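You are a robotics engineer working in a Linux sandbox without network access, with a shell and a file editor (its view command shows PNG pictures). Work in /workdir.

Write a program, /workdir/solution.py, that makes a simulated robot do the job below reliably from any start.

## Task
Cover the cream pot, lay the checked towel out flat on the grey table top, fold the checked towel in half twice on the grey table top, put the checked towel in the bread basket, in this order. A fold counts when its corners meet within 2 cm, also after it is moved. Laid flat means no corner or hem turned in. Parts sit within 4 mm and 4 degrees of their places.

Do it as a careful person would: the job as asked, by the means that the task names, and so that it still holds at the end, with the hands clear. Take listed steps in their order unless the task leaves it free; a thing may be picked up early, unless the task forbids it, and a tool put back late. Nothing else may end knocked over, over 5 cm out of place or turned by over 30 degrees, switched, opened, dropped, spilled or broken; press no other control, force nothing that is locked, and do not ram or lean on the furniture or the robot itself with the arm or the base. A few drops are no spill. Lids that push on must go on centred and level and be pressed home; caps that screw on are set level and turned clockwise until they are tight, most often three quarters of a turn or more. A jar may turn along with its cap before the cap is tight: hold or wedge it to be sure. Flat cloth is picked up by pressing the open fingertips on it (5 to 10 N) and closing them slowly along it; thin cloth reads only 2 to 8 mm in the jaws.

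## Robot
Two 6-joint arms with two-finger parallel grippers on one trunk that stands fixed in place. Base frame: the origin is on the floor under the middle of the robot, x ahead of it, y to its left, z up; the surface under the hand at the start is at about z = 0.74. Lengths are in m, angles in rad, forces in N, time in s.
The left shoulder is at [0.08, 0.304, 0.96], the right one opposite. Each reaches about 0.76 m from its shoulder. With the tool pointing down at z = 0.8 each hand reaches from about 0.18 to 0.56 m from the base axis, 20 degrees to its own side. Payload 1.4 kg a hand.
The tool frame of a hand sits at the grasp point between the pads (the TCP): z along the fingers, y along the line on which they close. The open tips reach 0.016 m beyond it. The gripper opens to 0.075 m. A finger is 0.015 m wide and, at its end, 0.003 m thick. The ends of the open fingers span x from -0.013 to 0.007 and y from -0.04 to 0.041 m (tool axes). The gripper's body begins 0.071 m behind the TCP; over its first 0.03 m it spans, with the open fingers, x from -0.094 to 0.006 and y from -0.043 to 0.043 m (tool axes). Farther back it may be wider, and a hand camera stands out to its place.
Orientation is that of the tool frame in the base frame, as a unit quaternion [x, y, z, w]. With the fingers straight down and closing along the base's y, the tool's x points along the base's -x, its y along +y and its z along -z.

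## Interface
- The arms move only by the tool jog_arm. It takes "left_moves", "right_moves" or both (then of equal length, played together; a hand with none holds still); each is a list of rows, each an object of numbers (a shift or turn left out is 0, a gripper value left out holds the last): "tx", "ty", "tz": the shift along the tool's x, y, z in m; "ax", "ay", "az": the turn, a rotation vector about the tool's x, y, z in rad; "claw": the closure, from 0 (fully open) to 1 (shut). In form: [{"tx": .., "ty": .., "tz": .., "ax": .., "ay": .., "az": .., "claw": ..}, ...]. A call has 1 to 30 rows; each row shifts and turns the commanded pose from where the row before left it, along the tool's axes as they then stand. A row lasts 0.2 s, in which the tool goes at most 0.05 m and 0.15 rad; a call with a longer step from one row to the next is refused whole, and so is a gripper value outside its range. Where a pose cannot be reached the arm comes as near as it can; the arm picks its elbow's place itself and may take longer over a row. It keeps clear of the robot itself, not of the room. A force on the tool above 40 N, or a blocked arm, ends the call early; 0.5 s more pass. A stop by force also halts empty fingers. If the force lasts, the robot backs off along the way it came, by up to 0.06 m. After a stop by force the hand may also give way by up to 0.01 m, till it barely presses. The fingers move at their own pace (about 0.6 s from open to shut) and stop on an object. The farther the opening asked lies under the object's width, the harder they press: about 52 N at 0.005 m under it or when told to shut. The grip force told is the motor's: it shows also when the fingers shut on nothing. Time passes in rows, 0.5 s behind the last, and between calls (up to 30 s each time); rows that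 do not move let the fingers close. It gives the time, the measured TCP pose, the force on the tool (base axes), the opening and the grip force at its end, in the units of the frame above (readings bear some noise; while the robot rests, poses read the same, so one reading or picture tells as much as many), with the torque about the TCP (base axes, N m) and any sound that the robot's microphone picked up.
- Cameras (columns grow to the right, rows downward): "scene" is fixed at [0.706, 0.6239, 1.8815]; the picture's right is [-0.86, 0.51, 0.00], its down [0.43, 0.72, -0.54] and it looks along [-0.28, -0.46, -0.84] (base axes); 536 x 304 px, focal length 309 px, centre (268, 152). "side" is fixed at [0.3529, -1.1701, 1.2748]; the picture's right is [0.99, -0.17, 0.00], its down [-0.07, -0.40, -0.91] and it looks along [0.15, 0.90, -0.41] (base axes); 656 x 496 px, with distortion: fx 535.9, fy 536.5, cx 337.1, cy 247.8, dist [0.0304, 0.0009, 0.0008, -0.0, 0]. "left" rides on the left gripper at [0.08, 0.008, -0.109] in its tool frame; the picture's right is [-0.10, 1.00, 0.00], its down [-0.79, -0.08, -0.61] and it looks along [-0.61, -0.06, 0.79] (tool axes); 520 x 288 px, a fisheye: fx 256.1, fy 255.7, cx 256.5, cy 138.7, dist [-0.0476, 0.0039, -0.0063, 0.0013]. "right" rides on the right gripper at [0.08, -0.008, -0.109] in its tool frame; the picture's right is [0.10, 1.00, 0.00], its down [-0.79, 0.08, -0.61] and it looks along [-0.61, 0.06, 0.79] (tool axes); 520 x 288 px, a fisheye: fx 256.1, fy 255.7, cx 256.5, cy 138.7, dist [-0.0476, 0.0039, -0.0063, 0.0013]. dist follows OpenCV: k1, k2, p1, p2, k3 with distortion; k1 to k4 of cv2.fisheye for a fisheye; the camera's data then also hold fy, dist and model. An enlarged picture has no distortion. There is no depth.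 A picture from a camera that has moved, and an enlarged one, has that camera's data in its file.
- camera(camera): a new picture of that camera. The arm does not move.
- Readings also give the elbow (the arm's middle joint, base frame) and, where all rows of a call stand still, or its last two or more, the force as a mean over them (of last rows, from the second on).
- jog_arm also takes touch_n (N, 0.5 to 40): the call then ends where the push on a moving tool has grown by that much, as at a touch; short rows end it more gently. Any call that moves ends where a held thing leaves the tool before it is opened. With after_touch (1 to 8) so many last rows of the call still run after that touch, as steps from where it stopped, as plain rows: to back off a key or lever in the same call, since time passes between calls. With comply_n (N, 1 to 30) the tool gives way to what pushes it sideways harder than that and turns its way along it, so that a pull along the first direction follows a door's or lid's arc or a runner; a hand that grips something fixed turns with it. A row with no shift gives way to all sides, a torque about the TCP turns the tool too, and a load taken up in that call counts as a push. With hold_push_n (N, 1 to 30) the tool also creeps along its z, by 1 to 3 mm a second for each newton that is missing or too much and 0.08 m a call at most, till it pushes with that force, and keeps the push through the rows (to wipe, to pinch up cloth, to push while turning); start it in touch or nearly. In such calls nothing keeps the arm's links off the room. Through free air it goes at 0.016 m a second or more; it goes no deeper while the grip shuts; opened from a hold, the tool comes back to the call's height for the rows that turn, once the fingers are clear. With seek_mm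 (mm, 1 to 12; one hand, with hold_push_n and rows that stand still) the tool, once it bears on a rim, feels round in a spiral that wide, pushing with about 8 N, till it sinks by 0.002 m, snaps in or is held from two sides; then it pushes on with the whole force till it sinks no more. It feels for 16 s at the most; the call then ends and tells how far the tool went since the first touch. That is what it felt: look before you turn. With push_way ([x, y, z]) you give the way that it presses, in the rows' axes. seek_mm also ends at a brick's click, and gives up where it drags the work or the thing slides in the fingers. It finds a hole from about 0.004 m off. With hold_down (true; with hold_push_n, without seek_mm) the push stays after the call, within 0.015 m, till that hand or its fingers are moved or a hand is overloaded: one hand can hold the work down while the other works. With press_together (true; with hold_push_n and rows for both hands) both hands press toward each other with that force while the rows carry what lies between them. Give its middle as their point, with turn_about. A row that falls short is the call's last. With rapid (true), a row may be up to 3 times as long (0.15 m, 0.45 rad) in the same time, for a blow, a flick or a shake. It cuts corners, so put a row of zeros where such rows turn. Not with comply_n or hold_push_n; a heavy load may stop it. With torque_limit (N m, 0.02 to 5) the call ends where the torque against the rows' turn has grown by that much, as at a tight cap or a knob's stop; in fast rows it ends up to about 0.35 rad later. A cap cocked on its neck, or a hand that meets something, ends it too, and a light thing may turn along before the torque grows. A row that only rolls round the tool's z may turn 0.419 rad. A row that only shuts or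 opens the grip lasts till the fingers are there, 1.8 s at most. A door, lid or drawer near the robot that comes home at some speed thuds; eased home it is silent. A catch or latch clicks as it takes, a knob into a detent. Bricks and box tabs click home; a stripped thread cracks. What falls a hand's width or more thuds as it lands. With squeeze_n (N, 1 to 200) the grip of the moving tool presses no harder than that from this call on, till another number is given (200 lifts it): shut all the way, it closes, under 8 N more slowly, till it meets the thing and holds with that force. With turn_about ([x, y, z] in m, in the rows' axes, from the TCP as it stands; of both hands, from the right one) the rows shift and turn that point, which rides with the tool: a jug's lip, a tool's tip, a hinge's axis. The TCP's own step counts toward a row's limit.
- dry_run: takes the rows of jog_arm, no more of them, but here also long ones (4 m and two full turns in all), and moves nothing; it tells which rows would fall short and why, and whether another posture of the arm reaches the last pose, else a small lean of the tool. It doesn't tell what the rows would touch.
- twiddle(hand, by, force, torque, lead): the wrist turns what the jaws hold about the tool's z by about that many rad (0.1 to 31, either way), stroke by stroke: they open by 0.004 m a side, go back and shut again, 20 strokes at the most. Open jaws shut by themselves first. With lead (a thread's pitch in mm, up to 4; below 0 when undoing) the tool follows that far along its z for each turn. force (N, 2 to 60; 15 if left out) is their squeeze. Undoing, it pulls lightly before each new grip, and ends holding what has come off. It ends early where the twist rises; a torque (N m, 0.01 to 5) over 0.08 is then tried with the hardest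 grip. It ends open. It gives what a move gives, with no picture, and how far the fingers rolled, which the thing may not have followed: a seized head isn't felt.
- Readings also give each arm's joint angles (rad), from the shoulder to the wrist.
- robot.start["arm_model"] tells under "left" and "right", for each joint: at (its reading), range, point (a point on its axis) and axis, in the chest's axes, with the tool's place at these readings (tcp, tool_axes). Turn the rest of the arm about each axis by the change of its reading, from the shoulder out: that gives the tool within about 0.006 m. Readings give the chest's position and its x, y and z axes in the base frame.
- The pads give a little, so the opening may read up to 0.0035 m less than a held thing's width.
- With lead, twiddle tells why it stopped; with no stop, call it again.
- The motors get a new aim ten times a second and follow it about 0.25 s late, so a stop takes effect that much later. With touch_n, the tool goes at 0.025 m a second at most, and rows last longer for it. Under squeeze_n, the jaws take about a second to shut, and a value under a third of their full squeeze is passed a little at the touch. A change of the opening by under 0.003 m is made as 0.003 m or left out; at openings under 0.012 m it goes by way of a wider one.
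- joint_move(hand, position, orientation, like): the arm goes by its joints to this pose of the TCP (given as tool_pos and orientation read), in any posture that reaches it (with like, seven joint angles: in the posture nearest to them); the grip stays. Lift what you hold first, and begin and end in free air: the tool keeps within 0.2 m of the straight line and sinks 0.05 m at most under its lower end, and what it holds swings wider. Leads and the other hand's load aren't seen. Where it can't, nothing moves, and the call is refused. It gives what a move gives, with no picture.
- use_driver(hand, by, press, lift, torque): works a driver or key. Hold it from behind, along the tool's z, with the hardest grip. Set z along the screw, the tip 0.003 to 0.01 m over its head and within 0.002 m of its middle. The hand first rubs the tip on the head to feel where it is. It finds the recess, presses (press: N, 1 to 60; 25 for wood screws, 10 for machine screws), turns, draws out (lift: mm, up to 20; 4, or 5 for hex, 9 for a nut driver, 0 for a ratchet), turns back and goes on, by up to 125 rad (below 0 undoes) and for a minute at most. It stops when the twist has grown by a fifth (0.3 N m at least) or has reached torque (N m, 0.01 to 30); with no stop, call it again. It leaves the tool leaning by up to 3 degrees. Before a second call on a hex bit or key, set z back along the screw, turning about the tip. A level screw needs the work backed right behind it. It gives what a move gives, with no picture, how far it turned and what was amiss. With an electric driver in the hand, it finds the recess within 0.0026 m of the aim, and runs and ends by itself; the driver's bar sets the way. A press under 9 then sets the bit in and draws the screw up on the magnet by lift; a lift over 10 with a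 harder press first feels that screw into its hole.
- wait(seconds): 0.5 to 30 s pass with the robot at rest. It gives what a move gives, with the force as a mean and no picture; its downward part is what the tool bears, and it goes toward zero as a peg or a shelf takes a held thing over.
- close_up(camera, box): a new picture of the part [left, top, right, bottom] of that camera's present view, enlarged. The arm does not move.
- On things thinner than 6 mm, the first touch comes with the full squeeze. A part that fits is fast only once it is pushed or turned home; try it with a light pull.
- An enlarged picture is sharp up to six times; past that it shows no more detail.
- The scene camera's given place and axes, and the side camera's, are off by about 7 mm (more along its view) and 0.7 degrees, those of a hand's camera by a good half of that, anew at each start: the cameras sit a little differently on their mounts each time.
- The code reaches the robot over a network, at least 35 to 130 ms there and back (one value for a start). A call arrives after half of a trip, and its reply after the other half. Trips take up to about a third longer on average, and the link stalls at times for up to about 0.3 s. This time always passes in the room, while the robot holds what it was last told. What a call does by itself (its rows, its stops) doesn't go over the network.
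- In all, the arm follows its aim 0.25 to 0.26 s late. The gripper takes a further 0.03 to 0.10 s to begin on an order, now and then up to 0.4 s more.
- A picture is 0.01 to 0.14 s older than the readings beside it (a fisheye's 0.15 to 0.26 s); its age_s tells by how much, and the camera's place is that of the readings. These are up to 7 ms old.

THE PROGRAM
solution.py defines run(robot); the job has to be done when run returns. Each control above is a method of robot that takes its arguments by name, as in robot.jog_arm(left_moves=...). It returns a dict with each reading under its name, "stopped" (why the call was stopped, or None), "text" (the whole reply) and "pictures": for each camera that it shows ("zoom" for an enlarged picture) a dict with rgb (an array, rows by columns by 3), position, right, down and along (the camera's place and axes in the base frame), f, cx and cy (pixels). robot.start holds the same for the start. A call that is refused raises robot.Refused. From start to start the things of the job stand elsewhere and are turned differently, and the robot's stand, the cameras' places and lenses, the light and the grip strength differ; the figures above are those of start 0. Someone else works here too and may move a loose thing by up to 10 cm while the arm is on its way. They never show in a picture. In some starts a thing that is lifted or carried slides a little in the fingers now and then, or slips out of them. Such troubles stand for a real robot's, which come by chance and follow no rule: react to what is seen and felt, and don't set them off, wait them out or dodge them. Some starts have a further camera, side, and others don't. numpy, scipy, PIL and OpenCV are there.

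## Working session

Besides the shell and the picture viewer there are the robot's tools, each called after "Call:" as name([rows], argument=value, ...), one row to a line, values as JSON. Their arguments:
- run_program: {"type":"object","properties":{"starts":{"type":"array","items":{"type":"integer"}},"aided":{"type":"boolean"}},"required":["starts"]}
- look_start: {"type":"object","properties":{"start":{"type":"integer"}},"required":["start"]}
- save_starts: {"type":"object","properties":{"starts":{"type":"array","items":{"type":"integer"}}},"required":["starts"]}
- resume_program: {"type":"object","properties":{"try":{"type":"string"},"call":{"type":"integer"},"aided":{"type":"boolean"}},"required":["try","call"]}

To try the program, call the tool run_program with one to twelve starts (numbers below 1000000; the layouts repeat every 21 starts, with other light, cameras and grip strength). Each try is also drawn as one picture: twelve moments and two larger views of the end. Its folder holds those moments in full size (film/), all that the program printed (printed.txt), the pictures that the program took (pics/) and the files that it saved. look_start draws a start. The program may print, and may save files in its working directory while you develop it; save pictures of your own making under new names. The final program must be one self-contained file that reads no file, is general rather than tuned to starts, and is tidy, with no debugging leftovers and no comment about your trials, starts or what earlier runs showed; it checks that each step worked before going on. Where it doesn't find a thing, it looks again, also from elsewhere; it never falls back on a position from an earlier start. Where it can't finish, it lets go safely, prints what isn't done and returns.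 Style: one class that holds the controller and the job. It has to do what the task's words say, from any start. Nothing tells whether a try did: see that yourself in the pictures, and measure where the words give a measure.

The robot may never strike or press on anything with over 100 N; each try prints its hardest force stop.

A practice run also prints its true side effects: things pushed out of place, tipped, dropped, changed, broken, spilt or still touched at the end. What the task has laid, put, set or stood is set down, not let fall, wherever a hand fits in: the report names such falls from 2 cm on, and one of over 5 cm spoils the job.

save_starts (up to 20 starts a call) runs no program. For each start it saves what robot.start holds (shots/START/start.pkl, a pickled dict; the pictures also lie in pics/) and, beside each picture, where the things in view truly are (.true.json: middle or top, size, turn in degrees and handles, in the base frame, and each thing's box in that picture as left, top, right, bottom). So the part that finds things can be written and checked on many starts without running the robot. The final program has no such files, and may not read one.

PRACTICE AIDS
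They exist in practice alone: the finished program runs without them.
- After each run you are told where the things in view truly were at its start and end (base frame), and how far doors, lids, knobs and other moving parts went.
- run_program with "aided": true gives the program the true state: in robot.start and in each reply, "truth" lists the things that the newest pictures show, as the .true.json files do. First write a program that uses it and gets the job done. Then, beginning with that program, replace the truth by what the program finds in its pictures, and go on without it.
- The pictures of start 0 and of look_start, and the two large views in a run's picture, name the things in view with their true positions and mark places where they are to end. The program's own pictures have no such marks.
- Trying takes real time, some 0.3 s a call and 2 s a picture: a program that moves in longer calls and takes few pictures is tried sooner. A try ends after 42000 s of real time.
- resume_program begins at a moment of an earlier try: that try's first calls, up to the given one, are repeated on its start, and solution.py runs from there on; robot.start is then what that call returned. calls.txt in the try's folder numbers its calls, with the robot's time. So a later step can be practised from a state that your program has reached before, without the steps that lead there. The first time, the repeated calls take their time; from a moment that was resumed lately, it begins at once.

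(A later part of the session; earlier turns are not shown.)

```bash
cd /workdir && sed -n 88,108p src/40_towel.py; export OMP_NUM_THREADS=1; cat tmp/r2.py | head -30; timeout 100 python3 tmp/r2.py 2>&1 | tail -40; cat tmp/r8.py; grep -h "scooped" runs/06[178]*/out.txt | head -40
```

```text
    def take_corner(self, hand, corner, least=INSET):
        """Look at a corner from close by and pinch it. Returns the corner as it looked."""
        for inset in least + np.array([0, 0.003, 0.009]):
            self.move({hand: [self.raised(hand), shifted(self.corner_place(hand, corner, inset)[0], rise=0.13)]}, claw=0, rest=2)
            corner = self.same_corner(self.towel_in([self.look(hand, WIDE_BOX)]), corner)
            self.note("corner", hand, corner.tip, round(corner.likeness, 2))
            if self.pinch(hand, *self.corner_place(hand, corner, inset)):
                self.backward[hand] = corner.inward @ way(self.place[hand][3]) < 0
                return corner
        raise RuntimeError("the jaws do not catch the corner")

    def take_hem(self, hem):
        """Pinch both corners of a hem, the first giving slack for the second."""
        first = max(HANDS, key=lambda hand: norm(hem.corners[hand].tip - SHOULDER[hand][:2]))
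        second = OTHER[first]
        self.take_corner(first, hem.corners[first])
        self.move({first: [shifted(self.place[first], 0.025 * unit(hem.corners[second].tip - hem.corners[first].tip), -0.02)]})
        self.take_corner(second, hem.corners[second])
        self.check_hold(HANDS)

import re,glob,os
for f in sorted(glob.glob('runs/06[1378]*/out.txt')):
    T=open(f).read().split('\n')
    for i,l in enumerate(T):
        if re.search(r'\] hem \[',l):
            r=re.findall(r"pinched \{'right': ([\d.]+)",'\n'.join(T[max(i-12,0):i])); rest='\n'.join(T[i:i+70])
            g=re.search(r'gripped ([\d.]+)',rest); F=re.findall(r'FOLDED (.{0,100})',rest)[:2]; sc=re.search(r'scooped ([\d.]+)',rest)
            print(f.split('/')[1],'R',r[-1:],'L',g and g[1],F,sc and sc[1])
061_start128 R ['0.0032'] L 0.0032 ['0.255 [10.9  6.1] WORST 15 GAP [[6, -14, -1], [0, -5, 6], [3, -8, -8], [3, -1, 1]]', '0.276 [ 9.9 16.6] WORST 13 GAP [[-10, -4, 0], [-1, 3, 6], [-11, -6, -7], [2, -1, 1]]'] 0.0032
061_start130 R ['0.0046'] L 0.0034 ['0.255 [16.8 -1.1] WORST 16 GAP [[3, 10, -1], [-4, 9, -11], [9, -5, -5], [-2, 6, 15]]', '0.299 [24.8 22.8] WORST 18 GAP [[9, 3, -1], [6, -1, -13], [-3, -11, 0], [6, 15, 12]]'] 0.0031
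061_start131 R ['0.0046'] L 0.0032 ['0.271 [17.1 16.2] WORST 20 GAP [[6, 7, 5], [-17, 10, -6], [18, -3, -11], [5, 0, 22]]', '0.279 [15.9 14.5] WORST 16 GAP [[8, 0, 3], [0, 5, -1], [-2, -12, 0], [10, 7, 4]]'] 0.0032
061_start133 R ['0.0046'] L 0.003 ['0.264 [ 9.6 15.8] WORST 16 GAP [[10, -13, -2], [0, -7, 1], [5, -7, -5], [5, 1, 2]]', '0.273 [10.1 15.2] WORST 11 GAP [[-7, -6, 0], [-2, 4, 4], [-8, -8, -6], [3, -2, 2]]'] 0.003
061_start138 R ['0.0043'] L 0.0034 ['0.265 [11.7 13. ] WORST 11 GAP [[6, -9, -7], [0, -10, -3], [4, 1, -6], [2, 0, 2]]', '0.275 [10.6 18.6] WORST 12 GAP [[-7, -8, -6], [-5, -1, 0], [-3, -8, -7], [1, 1, 1]]'] 0.0031
061_start141 R ['0.0054'] L 0.0036 ['0.256 [18.6 -1.9] WORST 19 GAP [[0, 9, 3], [-16, 8, -1], [15, -3, -15], [1, 4, 19]]', '0.256 [17.1 10.4] WORST 18 GAP [[10, 3, 4], [3, 4, -2], [-3, -10, -1], [10, 9, 7]]'] 0.0058
061_start142 R ['0.0033'] L 0.0033 ['0.265 [18.4 11.2] WORST 34 GAP [[-2, 11, 5], [-29, 9, -8], [30, -1, -17], [-3, 3, 30]]', '0.282 [14.5 19.8] WORST 14 GAP [[7, 1, 4], [8, 11, -7], [-5, -6, 0], [4, -4, 11]]'] 0.0031
061_start143 R ['0.0046'] L 0.0041 ['0.273 [16.7 12.1] WORST 44 GAP [[3, 2, 1], [-36, 11, -6], [43, -11, -3], [-4, 2, 10]]', '0.289 [22.1 20. ] WORST 46 GAP [[2, -1, 1], [10, 30, -6], [-18, -42, -1], [10, 11, 8]]'] 0.0032
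061_start146 R ['0.0031'] L 0.0032 ['0.27 [16.  10.5] WORST 22 GAP [[2, 10, 0], [-10, 11, -6], [14, -8, -4], [-2, 7, 10]]', '0.29 [19. 19.] WORST 21 GAP [[8, 2, 1], [5, 8, -4], [-3, -16, -4], [6, 10, 9]]'] 0.0032
067_start153 R ['0.0032'] L 0.0041 ['0.266 [15.9 10.4] WORST 20 GAP [[4, -5, -1], [-12, -16, 29], [18, 8, -31], [-2, 3, 1]]'] None
067_start155 R ['0.0043'] L 0.0035 ['0.263 [ 8.  16.6] WORST 8 GAP [[2, -6, -2], [0, -6, 1], [5, 0, -5], [-3, 0, 2]]', '0.283 [19.1 18.6] WORST 122 GAP [[-9, -1, -2], [5, 113, 4], [-16, -121, -7], [2, 7, 1]]'] 0.0032
067_start155 R ['0.0043'] L 0.0013 [] None
067_start156 R ['0.0031'] L 0.0031 ['0.263 [12.9 13.6] WORST 19 GAP [[7, -13, 4], [0, -12, 6], [10, -4, -14], [-3, 3, 12]]', '0.278 [15.4 17. ] WORST 18 GAP [[-9, -5, 2], [-9, 2, 7], [-5, -13, -17], [5, 6, 12]]'] 0.0034
067_start157 R ['0.0033'] L 0.0041 ['0.267 [10.6 16.4] WORST 13 GAP [[10, -7, -3], [4, -11, 1], [5, 2, -6], [1, 2, 2]]', '0.276 [12.1 15.5] WORST 13 GAP [[-3, -8, -1], [-4, -1, 1], [-1, -11, -3], [2, 4, 1]]'] 0.0033
067_start158 R ['0.0044'] L 0.0044 ['0.272 [15.1 13.7] WORST 16 GAP [[7, -11, -1], [-2, -11, -1], [12, -2, -4], [-3, 2, 4]]', '0.285 [17.2 19.8] WORST 14 GAP [[-6, -6, 0], [-6, 2, 2], [-1, -14, -4], [1, 6, 2]]'] 0.0032
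067_start160 R ['0.0031'] L 0.0033 ['0.258 [11.1  4.6] WORST 15 GAP [[7, -13, 3], [3, -7, -2], [0, -4, -3], [4, -2, 8]]'] None
067_start160 R ['0.0046'] L 0.0037 ['0.258 [13.8  5.2] WORST 11 GAP [[5, -9, -1], [4, -9, 5], [-1, 0, -10], [2, 0, 4]]', '0.28 [10.8 20.9] WORST 15 GAP [[-10, -3, 1], [-4, 0, 9], [-10, -4, -14], [4, 1, 6]]'] 0.0033
067_start166 R ['0.0034'] L 0.0042 ['0.262 [15.1  7. ] WORST 15 GAP [[2, -9, 0], [1, -4, 6], [7, -9, -6], [-6, 4, 0]]', '0.286 [21.7 17.7] WORST 21 GAP [[-10, -2, 0], [-2, 1, 6], [-13, -15, -5], [5, 12, -1]]'] 0.003
068_start168 R ['0.0022'] L 0.0037 ['0.269 [12.1 38.5]'] None
068_start170 R ['0.0043'] L 0.0031 ['0.262 [11.3  9.3]', '0.281 [17.1 17.8]'] 0.0031
068_start172 R ['0.0021'] L 0.0019 ['0.27 [11.2 97.6]'] None
068_start172 R ['0.0045'] L 0.0021 ['0.365 [ 76.4 123.4]'] None
068_start174 R ['0.0046'] L 0.0041 ['0.259 [17.4  3.1]', '0.285 [17.4 18. ]'] 0.0031
068_start176 R ['0.0043'] L 0.0037 ['0.265 [10.7 10.7]', '0.283 [13.7 18.3]'] 0.0031
068_start180 R ['0.0042'] L 0.0033 ['0.26 [15.5  5.7]', '0.278 [12.7 17.7]'] 0.003
068_start183 R ['0.0045'] L 0.0032 ['0.246 [10.8 -4.8]'] 0.0
068_start185 R ['0.0031'] L 0.0035 ['0.26 [13.9  8.1]', '0.282 [26.1 20.1]'] 0.0031
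068_start186 R ['0.0032'] L 0.0032 ['0.259 [17.5 11.1]', '0.279 [22.9 27.6]'] 0.0018
068_start186 R ['0.0032'] L 0.0 [] None
068_start188 R ['0.0034'] L 0.0036 ['0.273 [14.2 18.9]', '0.291 [15. 27.]'] 0.0031
import sys,re; sys.path.insert(0,'.')
from dev import *
ims=[]
for s in (183,186,170,180,185,188):
    run=f'068_start{s}'; J,V,L=any_job(run); T=open(f'runs/{run}/out.txt').read()
    b=int(re.search(r'\[(\d+) \S+ \S+\] scooped',T)[1]); a=max(int(x) for x in re.findall(r'\[(\d+) \S+ \S+\] FOLDED',T) if int(x)<b)
    t,_=towel_at(J,V,L,a); middle,ahead,aside=J.frame_of(t); inw=S.unit(aside); crease=middle-inw*J.reach_of(t,middle,-inw)
    print(s,'crease',crease,'inward',inw,'base err',J.base_error['right'],'floors',re.findall(r'hem \[.*(\{.*\})',T)[0])
    P=[]
    for i in range(b-6,b+2):
        n,k,r=L[i]
        if n!='jog_arm': continue
        J.state=r; f=J.fingertips('right'); pos,ax=J.pose('right'); P.append(f)
        lower=f+min(((sg*ax[:,1]*r['right_grip_width']/2) for sg in (1,-1)),key=lambda v:v[2])
        print('  ',i,len(k.get('right_moves',[])),'in %.1f side %.1f z %.1f lower z %.1f'%(1000*(f[:2]-crease)@inw,1000*(f[:2]-crease)@S.across(inw),1000*(f[2]-.74),1000*(lower[2]-.74)),'z axis',ax[:,2].round(2),'y',ax[:,1].round(2),r['right_force'],r['right_grip_width'],(r['stopped'] or '')[:40])
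    ims.append(label(show_towel(t,dots=P[-4:-1],pts=[crease]),str(s)))
    j=min([q for q in V if q>b]); 
    try: t2,_=towel_at(J,V,L,int(re.findall(r'\[(\d+) \S+ \S+\] (?:FOLDED|laid)',T[T.index('scooped'):])[0])); ims.append(label(show_towel(t2),str(s)))
    except Exception as e: print(e)
mont(ims,'tmp/m.png',4,390)
[390 630s 4846r] scooped 0.0032
[400 633s 5505r] scooped 0.0031
[267 385s 3090r] scooped 0.0032
[421 654s 5840r] scooped 0.003
[448 725s 5952r] scooped 0.0031
[278 403s 3142r] scooped 0.0058
[267 392s 3180r] scooped 0.0031
[446 729s 6538r] scooped 0.0032
[265 394s 3168r] scooped 0.0032
[319 491s 3481r] scooped 0.0032
[485 758s 5401r] scooped 0.0034
[316 497s 3321r] scooped 0.0033
[309 489s 3305r] scooped 0.0032
[622 990s 6963r] scooped 0.0033
[309 474s 3275r] scooped 0.003
[296 488s 3618r] scooped 0.0031
[546 901s 6882r] scooped 0.0031
[348 610s 4952r] scooped 0.0031
[626 1074s 8090r] scooped 0.003
[311 502s 4005r] scooped 0.0
[499 986s 8193r] scooped 0.0031
[314 536s 3997r] scooped 0.0018
[427 728s 5442r] scooped 0.0031
```

```bash
cd /workdir && cat src/20_camera.py src/35_lid.py && cat src/devtail.py && cat tidy.py
```

```text
    # ------------------------------------------------------------------ cameras and their calibration

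    def view_of(self, camera, picture):
        """A picture with its camera's pose, corrected if the camera rides on a hand."""
        view = dict(picture, camera=camera, axes=np.c_[picture["right"], picture["down"], picture["along"]])
        if camera in HANDS:
            offset, tilt = self.told_mount[camera]
            axes = Rotation.from_matrix(view["axes"] @ tilt.T).as_matrix()
            view.update(reading=(view["position"] - axes @ offset, axes), opening=self.opening(camera))
            self.locate(view)
        return view

    def locate(self, view):
        position, axes = view["tool"] = self.corrected(view["camera"], *view["reading"])
        offset, tilt = self.mount[view["camera"]]
        view.update(position=position + axes @ offset, axes=axes @ tilt)

    def look(self, camera, box=None):
        if box is None:
            return self.view_of(camera, self.robot.camera(camera=camera)["pictures"][camera])
        return self.view_of(camera, self.robot.close_up(camera=camera, box=box)["pictures"]["zoom"])

    def look_at(self, hand, point, radius):
        """A hand's enlarged picture of what lies within a radius of a point."""
        view = dict(self.robot.start["pictures"][hand], camera=hand, reading=self.reading(hand))
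        self.locate(view)
        size = np.array(view["rgb"].shape[1::-1])
        middle, half = np.clip(project(view, point[:3]), 0, size), radius * view["f"] / norm(point[:3] - view["position"])
        return self.look(hand, np.clip([middle - half, middle + half], 0, size).astype(int).ravel().tolist())

    def regard(self, hand, point, distance, swing=0.0):
        """Point the fingers at something from a distance, so that the camera sees it clear of them."""
        for lean in np.arange(0, 1, 0.05):
            place = np.r_[point[:3], bearing(point[:2] - SHOULDER[hand][:2]) + swing, lean, 0]
            place[:3] -= distance * axes_at(place)[:, 2]
            if self.orientation(hand, place, 0.1) is not None:
                break
        self.move({hand: [self.raised(hand), place]}, claw=0, rest=2)

    @staticmethod
    def gripper_in(views):
        """What stays dark in all of a hand's views: its own gripper and the rim of the lens."""
        light = np.percentile([view["rgb"].max(2) for view in views], 80, axis=0)
        return light < 0.62 * np.median(light[:90, 130:390])

    @staticmethod
    def finger_peaks(gripper):
        """The two pixels at which the open fingers end."""
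        labels = ndimage.label(gripper)[0]
        rows, columns = np.nonzero(labels[:200, 120:400] == np.bincount(labels[gripper]).argmax())
        peaks = []
        for half in (columns < 140, columns >= 140):
            top = half & (rows <= rows[half].min() + 1)
            peaks.append([120 + columns[top].mean(), rows[half].min() - 0.5])
        return np.array(peaks)

    @staticmethod
    def matches(views, grippers):
        """Rows of two views' numbers and their sight lines to one and the same feature."""
        sift = cv2.SIFT_create(900, contrastThreshold=0.015)
        features = []
        for view in views:
            grey = cv2.resize(cv2.cvtColor(view["rgb"], cv2.COLOR_RGB2GRAY), None, fx=2, fy=2, interpolation=cv2.INTER_CUBIC)
            free = ~ndimage.binary_dilation(grippers[view["camera"]], iterations=5)
            points, marks = sift.detectAndCompute(grey, cv2.resize(free.astype(np.uint8), None, fx=2, fy=2))
            pixels = (np.array([point.pt for point in points]) - 0.75) / 2
            features.append((sight_lines(view, pixels), np.sqrt(marks / marks.sum(1, keepdims=True))))
        rows = []
        for first, second in itertools.combinations(range(len(views)), 2):
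            (lines, marks), (other_lines, other_marks) = features[first], features[second]
            unlike = 1 - marks @ other_marks.T
            best, two = unlike.argmin(1), np.partition(unlike, 1, axis=1)
            sure = np.flatnonzero((two[:, 0] < 0.52 * two[:, 1]) & (unlike.argmin(0)[best] == np.arange(len(best))))
            if len(sure) >= 8:
                rows += [np.r_[first, second, lines[k], other_lines[best[k]]] for k in sure[::len(sure) // 60 + 1]]
        return np.array(rows).reshape(-1, 8)

    def calibrate(self, views):
        """Fit the joints' zero errors and the cameras' mounts so that sight lines to a feature meet.

        Returns the number of features that agree in the end.
        """
        own = {hand: [view for view in views if view["camera"] == hand] for hand in HANDS}
        grippers = {hand: self.gripper_in(own[hand]) for hand in HANDS}
        peaks = {hand: self.finger_peaks(grippers[hand]) for hand in HANDS}
        pairs = self.matches(views, grippers)
        first, second = pairs[:, :2].astype(int).T
        spread = np.r_[0.005, 0.01, 0.01, 0.05, 0.05, 0.05, [0.02] * 3, [0.003] * 3, [0.005] * 3]

        def misses(guess):
            for hand, errors in zip(HANDS, guess.reshape(2, -1) * spread):
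                self.joint_error[hand], self.base_error[hand] = errors[:6], errors[6:9]
                self.mount[hand] = self.told_mount[hand][0] + errors[9:12], self.told_mount[hand][1] @ turn(errors[12:])
            for view in views:
                self.locate(view)
            places, axes = (np.array([view[key] for view in views]) for key in ("position", "axes"))
            one = np.einsum("nij,nj->ni", axes[first], pairs[:, 2:5])
            two = np.einsum("nij,nj->ni", axes[second], pairs[:, 5:8])
            base = unit(places[second] - places[first])
            across = np.cross(base, one)
            return (across * two).sum(1) / np.hypot(norm(across), norm(np.cross(base, two))) * views[0]["f"]

        def cost(guess, scale):
            miss = misses(guess)
            terms = [0.6 * np.sign(miss) * np.sqrt(np.log1p((miss / scale)**2)), guess]
            for hand in HANDS:
                view = own[hand][0]
                seen = project(view, view["tool"][0] + FINGER_PEAKS @ view["tool"][1].T) - peaks[hand]
                drift = np.mean([view["tool"][0] - view["reading"][0] for view in own[hand]], 0)
                terms += [3 * np.tanh(seen.ravel() / 6) * 2, drift / 0.002]
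            return np.concatenate(terms)

        guess = np.zeros(2 * len(spread))
        for scale in (8, 2, 0.6):
            guess = least_squares(cost, guess, args=(scale,), max_nfev=7).x
        return int((abs(misses(guess)) < 1).sum())

    def survey(self):
        """Look over the table from several postures with both hands, calibrate on these views and find the things."""
        views = []
        for rise in (0, 0.04, 0.08):
            for x, y, z, heading, lean in ((0.33, 0.3, 1.03, 1.2, 0), (0.3, 0.3, 1.06, -0.2, 0.25), (0.43, 0.17, 1.07, -0.5, 0.6),
                                           (0.43, 0.14, 0.93, 0.1, 0.3), (0.41, 0.33, 0.93, -0.7, 0.3), (0.29, 0.22, 0.94, -0.3, 0.35),
                                           (0.33, 0.22, 0.99, 0.1, 0), (0.35, 0.24, 1.02, -1.4, 0)):
                self.move({hand: [[x, (y + rise) * SIDE[hand], z + rise / 2, heading * SIDE[hand], lean, 0]] for hand in HANDS}, claw=0, rest=2)
                views += [self.look(hand) for hand in HANDS]
            agreeing = self.calibrate(views[-32:])
            self.note("calibrated", agreeing)
            shown = views[-16:] + [self.look("scene")]
            self.pot, self.lid = self.blue_things(views[-16:])
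            if agreeing > 150 and self.find_table(shown) and self.find_basket(shown) and self.lid is not None:
                self.find_board(shown)
                self.centre = np.clip(self.on_table(np.array([0.4, 0.0]))[1], 0.29, 0.345)
                self.lane = max(-0.17, self.abreast(0.35))
                return
        raise RuntimeError("the table, the basket or the pot is not to be seen")

    # ------------------------------------------------------------------ covering the pot

    def inspect_pot(self, hand):
        """Look at the pot and its lid from three sides and measure their poses. Tells whether both were found."""
        views, middle = [], (self.pot + self.lid)[:3] / 2
        for swing in (-0.6, 0.6, 0):
            self.regard(hand, middle, 0.13, swing)
            views.append(self.look_at(hand, middle, 0.07 + norm(self.pot[:2] - self.lid[:2]) * 0.6))
        pot, lid = self.blue_things(views)
        if lid is None:
            return False
        if lid[2] < POT_RIM:
            (pot, pot_fits), (lid, lid_fits) = self.fit_round(views, POT, pot, 0.001), self.fit_round(views, LID, lid, 0.2)
            lid_fits *= lid[2] < POT_RIM - 0.025
        else:
            pot = self.pot if norm(self.pot[:2] - pot[:2]) < 0.04 else pot
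            (lid, lid_fits), pot_fits = self.fit_round(views, LID_ON_POT, pot, 0.2), 1
        self.note("inspected", pot, lid, round(pot_fits, 2), round(lid_fits, 2))
        if min(pot_fits, lid_fits) > 0.6 and abs(pot[2] - POT_RIM) < 0.012 and norm(lid[3:]) < 0.5:
            self.pot, self.lid = pot, lid
            return True
        return False

    def covered(self):
        return norm(self.lid[:2] - self.pot[:2]) < 0.013 and abs(self.lid[2] - self.pot[2]) < 0.007 and norm(self.lid[3:]) < 0.07

    def knob_place(self, hand, lid, lean, back=0.0):
        """The place at which the pads close on the knob, with the fingers leaning by so much against the lid's axis."""
        heading = bearing(lid[:2] - SHOULDER[hand][:2])
        place = np.r_[lid[:3] + turn([*lid[3:], 0]) @ (KNOB * UP), heading, lean - lid[3:] @ across(way(heading)), lid[3:] @ way(heading)]
        place[:3] += axes_at(place) @ [0.004, 0, 0.01 - back]
        return place

    def take_lid(self, hand, seen_twice):
        """Grip the lid by its knob and lift it. Returns the fingers' lean against it and its place in the tool's axes."""
        for _ in range(3):
            demands = ((self.lid, 4), (self.pot + [0, 0, 0.02, 0, 0], 2))
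            lean = min(np.arange(0.5, 1.01, 0.025), key=lambda lean: lean + sum(
                weight * (self.orientation(hand, self.knob_place(hand, pose, lean - 0.025), 0) is None) for pose, weight in demands))
            place = self.knob_place(hand, self.lid, lean, 0.04)
            self.move({hand: [shifted(place, rise=0.03), place]}, pace=0.03, claw=0.3)
            self.settle([hand])
            view = self.look_at(hand, self.lid, 0.08)
            lid, fits = self.fit_round([view], LID if self.lid[2] < POT_RIM - 0.015 else LID_ON_POT, self.lid, 0.02)
            self.note("lid near", lid, round(fits, 2), round(lean, 2))
            # The towel may hide the lid from here; then it is enough that the knob shows, or that two inspections agree.
            if fits < 0.7 and (seen_twice or self.blue_in(view, 0.27)[silhouette(view, round_body(LID[-2:], self.lid))].mean() > 0.7):
                break
            moved = norm(lid[:3] - self.lid[:3])
            if fits < 0.7 or moved > 0.03:
                raise RuntimeError("the lid is not where it was")
            self.lid = lid
            if moved < 0.008:
                break
        self.move({hand: [self.knob_place(hand, self.lid, lean)]}, pace=0.012)
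        self.settle([hand], 0.0015)
        self.grip([hand], 0)
        self.note("lid grip", self.opening(hand), self.fingertips(hand) - self.place[hand][:3])
        position, axes = self.pose(hand)
        self.lift([hand], 0.03, pace=0.015)
        if not 0.016 < self.opening(hand) < 0.025:
            raise RuntimeError("the jaws do not hold the knob")
        return lean, (self.lid[:3] - position) @ axes * [1, 0, 1]

    def set_lid(self, hand, lean, held, bias):
        """Measure the lid in the jaws, hold it over the pot, measure the pot under it and ease it down."""
        def place_for(point):
            place = np.r_[point, bearing(point - SHOULDER[hand]), lean, 0]
            axes = self.orientation(hand, place)
            place[:3] += (axes_at(place) if axes is None else axes) @ (FINGERTIP - held)
            return place

        def held_pose():
            position, axes = self.pose(hand)
            return np.r_[position + axes @ held, 0, 0]

        aside = across(unit(self.pot[:2] - SHOULDER[hand][:2]))
        place = place_for(self.pot[:3] + np.r_[np.copysign(0.095, aside @ (self.lid - self.pot)[:2]) * aside, 0.03])
        self.move({hand: [shifted(self.place[hand], rise=max(place[2] - self.place[hand][2], 0)), place]}, pace=0.03, rest=2)
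        lid, fits = self.fit_round([self.look_at(hand, held_pose(), 0.06)], LID_IN_HAND, held_pose(), 0.02)
        self.note("lid held", lid, round(fits, 2), (lid - held_pose())[:3] @ self.pose(hand)[1])
        if fits < 0.5 or self.opening(hand) < 0.01:
            raise RuntimeError("the lid has slipped")
        held = held + (lid - held_pose())[:3] @ self.pose(hand)[1]
        for _ in range(3):
            seat = place_for(self.pot[:3] + np.r_[bias, 0])
            self.move({hand: [shifted(seat, rise=0.037), shifted(seat, rise=0.027)]}, pace=0.02)
            self.settle([hand], 0.001, 2)
            pot, fits = self.fit_round([self.look_at(hand, self.pot, 0.065)], POT, self.pot, 0.001, 0.001, round_body(LID, held_pose()))
            self.note("pot near", pot, round(fits, 2), (pot - self.pot)[:3] * 1000)
            moved = norm(pot - self.pot)
            if fits < (0.5 if moved > 0.005 else 0.1):
                raise RuntimeError("the pot is not where it was")
            self.pot = pot
            if moved < 0.005:
                break
        seat = place_for(self.pot[:3] + np.r_[bias, 0])
        for rise in (0.023, 0.02, 0.016, 0.012, 0.009, 0.006, 0.003, 0, -0.003):
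            self.place[hand] = shifted(seat, rise=rise)
            self.settle([hand], 0, 1)
            self.note("lid down", (self.fingertips(hand) - seat[:3]) * 1000)
            if rise < 0.005 and self.fingertips(hand)[2] > self.place[hand][2] + 0.0045:
                break
        self.lid = self.pot.copy()

    def cover_pot(self):
        """Put the lid on the pot unless it sits there. Tells whether it had to be handled."""
        bias, home, handled = np.zeros(2), None, False
        for attempt in range(10):
            hand, before = min(HANDS, key=lambda hand: norm(self.lid[:3] - SHOULDER[hand])), self.lid
            self.park(OTHER[hand])
            if not self.inspect_pot(hand):
                self.search_pot(hand)
                continue
            if self.covered():
                self.park(hand)
                return handled
            handled = True
            if self.lid[2] > POT_RIM - 0.015:
                # A lid that catches on the rim has to go toward its low side.
                bias = bias / 2 - 0.002 * unit(across(self.lid[3:]))
            else:
                home = self.lid
            try:
                self.set_lid(hand, *self.take_lid(hand, attempt and norm((self.lid - before)[:3]) < 0.005), bias)
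            except RuntimeError as setback:
                self.note("TROUBLE lid", setback)
                if self.holds(hand):
                    self.lid = self.lid if home is None else home
                    self.move({hand: [shifted(self.knob_place(hand, self.lid, self.place[hand][4]), rise=rise) for rise in (0.08, 0.002)]}, pace=0.02)
            self.take_stock(hand)
            self.grip([hand], 0.05)
            back = -0.04 * axes_at(self.place[hand])[:, 2]
            self.move({hand: [shifted(self.place[hand], back[:2], back[2] + 0.005)]}, pace=0.02)
        raise RuntimeError("the lid does not sit on the pot")

    def search_pot(self, hand):
        """Look for the pot and its lid from higher up and all round where they were."""
        views = [self.look("scene")]
        for swing in (-0.7, 0, 0.7):
            self.regard(hand, self.pot[:3], 0.2, swing)
            views.append(self.look(hand))
        pot, lid = self.blue_things(views)
        if lid is not None:
            self.pot, self.lid = pot, lid


# ======== development harness
import pickle, sys, time, traceback
np.set_printoptions(precision=3, suppress=True, linewidth=200)
class Logged:
    def __init__(s, robot):
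        s._r = robot; s.start = robot.start; s.Refused = robot.Refused; s.log = [('start', {}, robot.start)]; s.th = {}; s.t0 = time.time(); s.t = 0
        s.note(robot.start)
    def note(s, r):
        for t in r.get('truth', []): s.th[t['name']] = t
        s.t = r.get('time_s', s.t)
    def __getattr__(s, n):
        def f(**k):
            try: r = getattr(s._r, n)(**k)
            except s.Refused as e:
                s.say('REFUSED', n, list(k), str(e)[:200])
                raise
                k.pop('push_way')
                try: r = getattr(s._r, n)(**k)
                except s.Refused: k.pop('hold_push_n'); r = getattr(s._r, n)(**k)
            s.log.append((n, k, r)); s.note(r)
            odd = [q + ': ' + str(v)[:150] for q, v in r.items() if 'reach' in q or q == 'stopped' and v or 'sound' in q or 'heard' in q]
            if odd: s.say('!!', *odd)
            return r
        return f
    def say(s, *a): print('[%d %.0fs %.0fr]' % (len(s.log) - 1, s.t, time.time() - s.t0), *a, flush=True)
    def towel(s, tag=''):
        t = s.th.get('checked towel')
        if t: s.say(tag, 'towel', np.array(t['own_corners']).tolist(), t['lies_open'], t['top_z']); return np.array(t['own_corners'])
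def dev_zoom(J, cam, P, rad):
    if cam not in J.robot.start.get('pictures', {}): v = J.look(cam)
    else: v = J.view_of(cam, J.robot.start['pictures'][cam])
    H, W = v['rgb'].shape[:2]; u = project(v, P); d = rad * v['f'] / norm(np.array(P) - v['position']); u = np.clip(u, 5, [W - 5, H - 5])
    return J.look(cam, [int(max(0, u[0] - d)), int(max(0, u[1] - d)), int(min(W, u[0] + d)), int(min(H, u[1] + d))])
def packed(log):
    pack = lambda p: {**p, 'rgb': cv2.imencode('.jpg', p['rgb'][..., ::-1], [cv2.IMWRITE_JPEG_QUALITY, 96, cv2.IMWRITE_JPEG_SAMPLING_FACTOR, cv2.IMWRITE_JPEG_SAMPLING_FACTOR_444])[1].tobytes()}
    return [(n, k, {**r, 'pictures': {c: pack(p) for c, p in r.get('pictures', {}).items()}}) for n, k, r in log]
def run(robot):
    out = sys.stdout; sys.stdout = open('out.txt', 'w'); R = Logged(robot)
    try: experiment(R)
    except Exception: traceback.print_exc(file=sys.stdout); print(traceback.format_exc()[-80:], file=out)
    finally: R.say('end'); sys.stdout.close(); sys.stdout = out; pickle.dump(packed(R.log), open('log.pkl', 'wb'))
"""write the final solution.py: src without the note calls, plus run()"""
import glob,re,ast
s=''.join(open(f).read() for f in sorted(glob.glob('/workdir/src/[0-9]*.py')))
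s=re.sub(r'^ *self\.note\(.*\)\n','',s,flags=re.M)
s=re.sub(r'\n{3,}(?= )','\n\n',s).rstrip()+'\n\n\ndef run(robot):\n    TowelJob(robot).run()\n'
assert 'note' not in s; ast.parse(s)
import sys; open(sys.argv[1] if sys.argv[1:] else '/workdir/solution.py','w').write(s); print(len(s.split('\n')),'lines')
```

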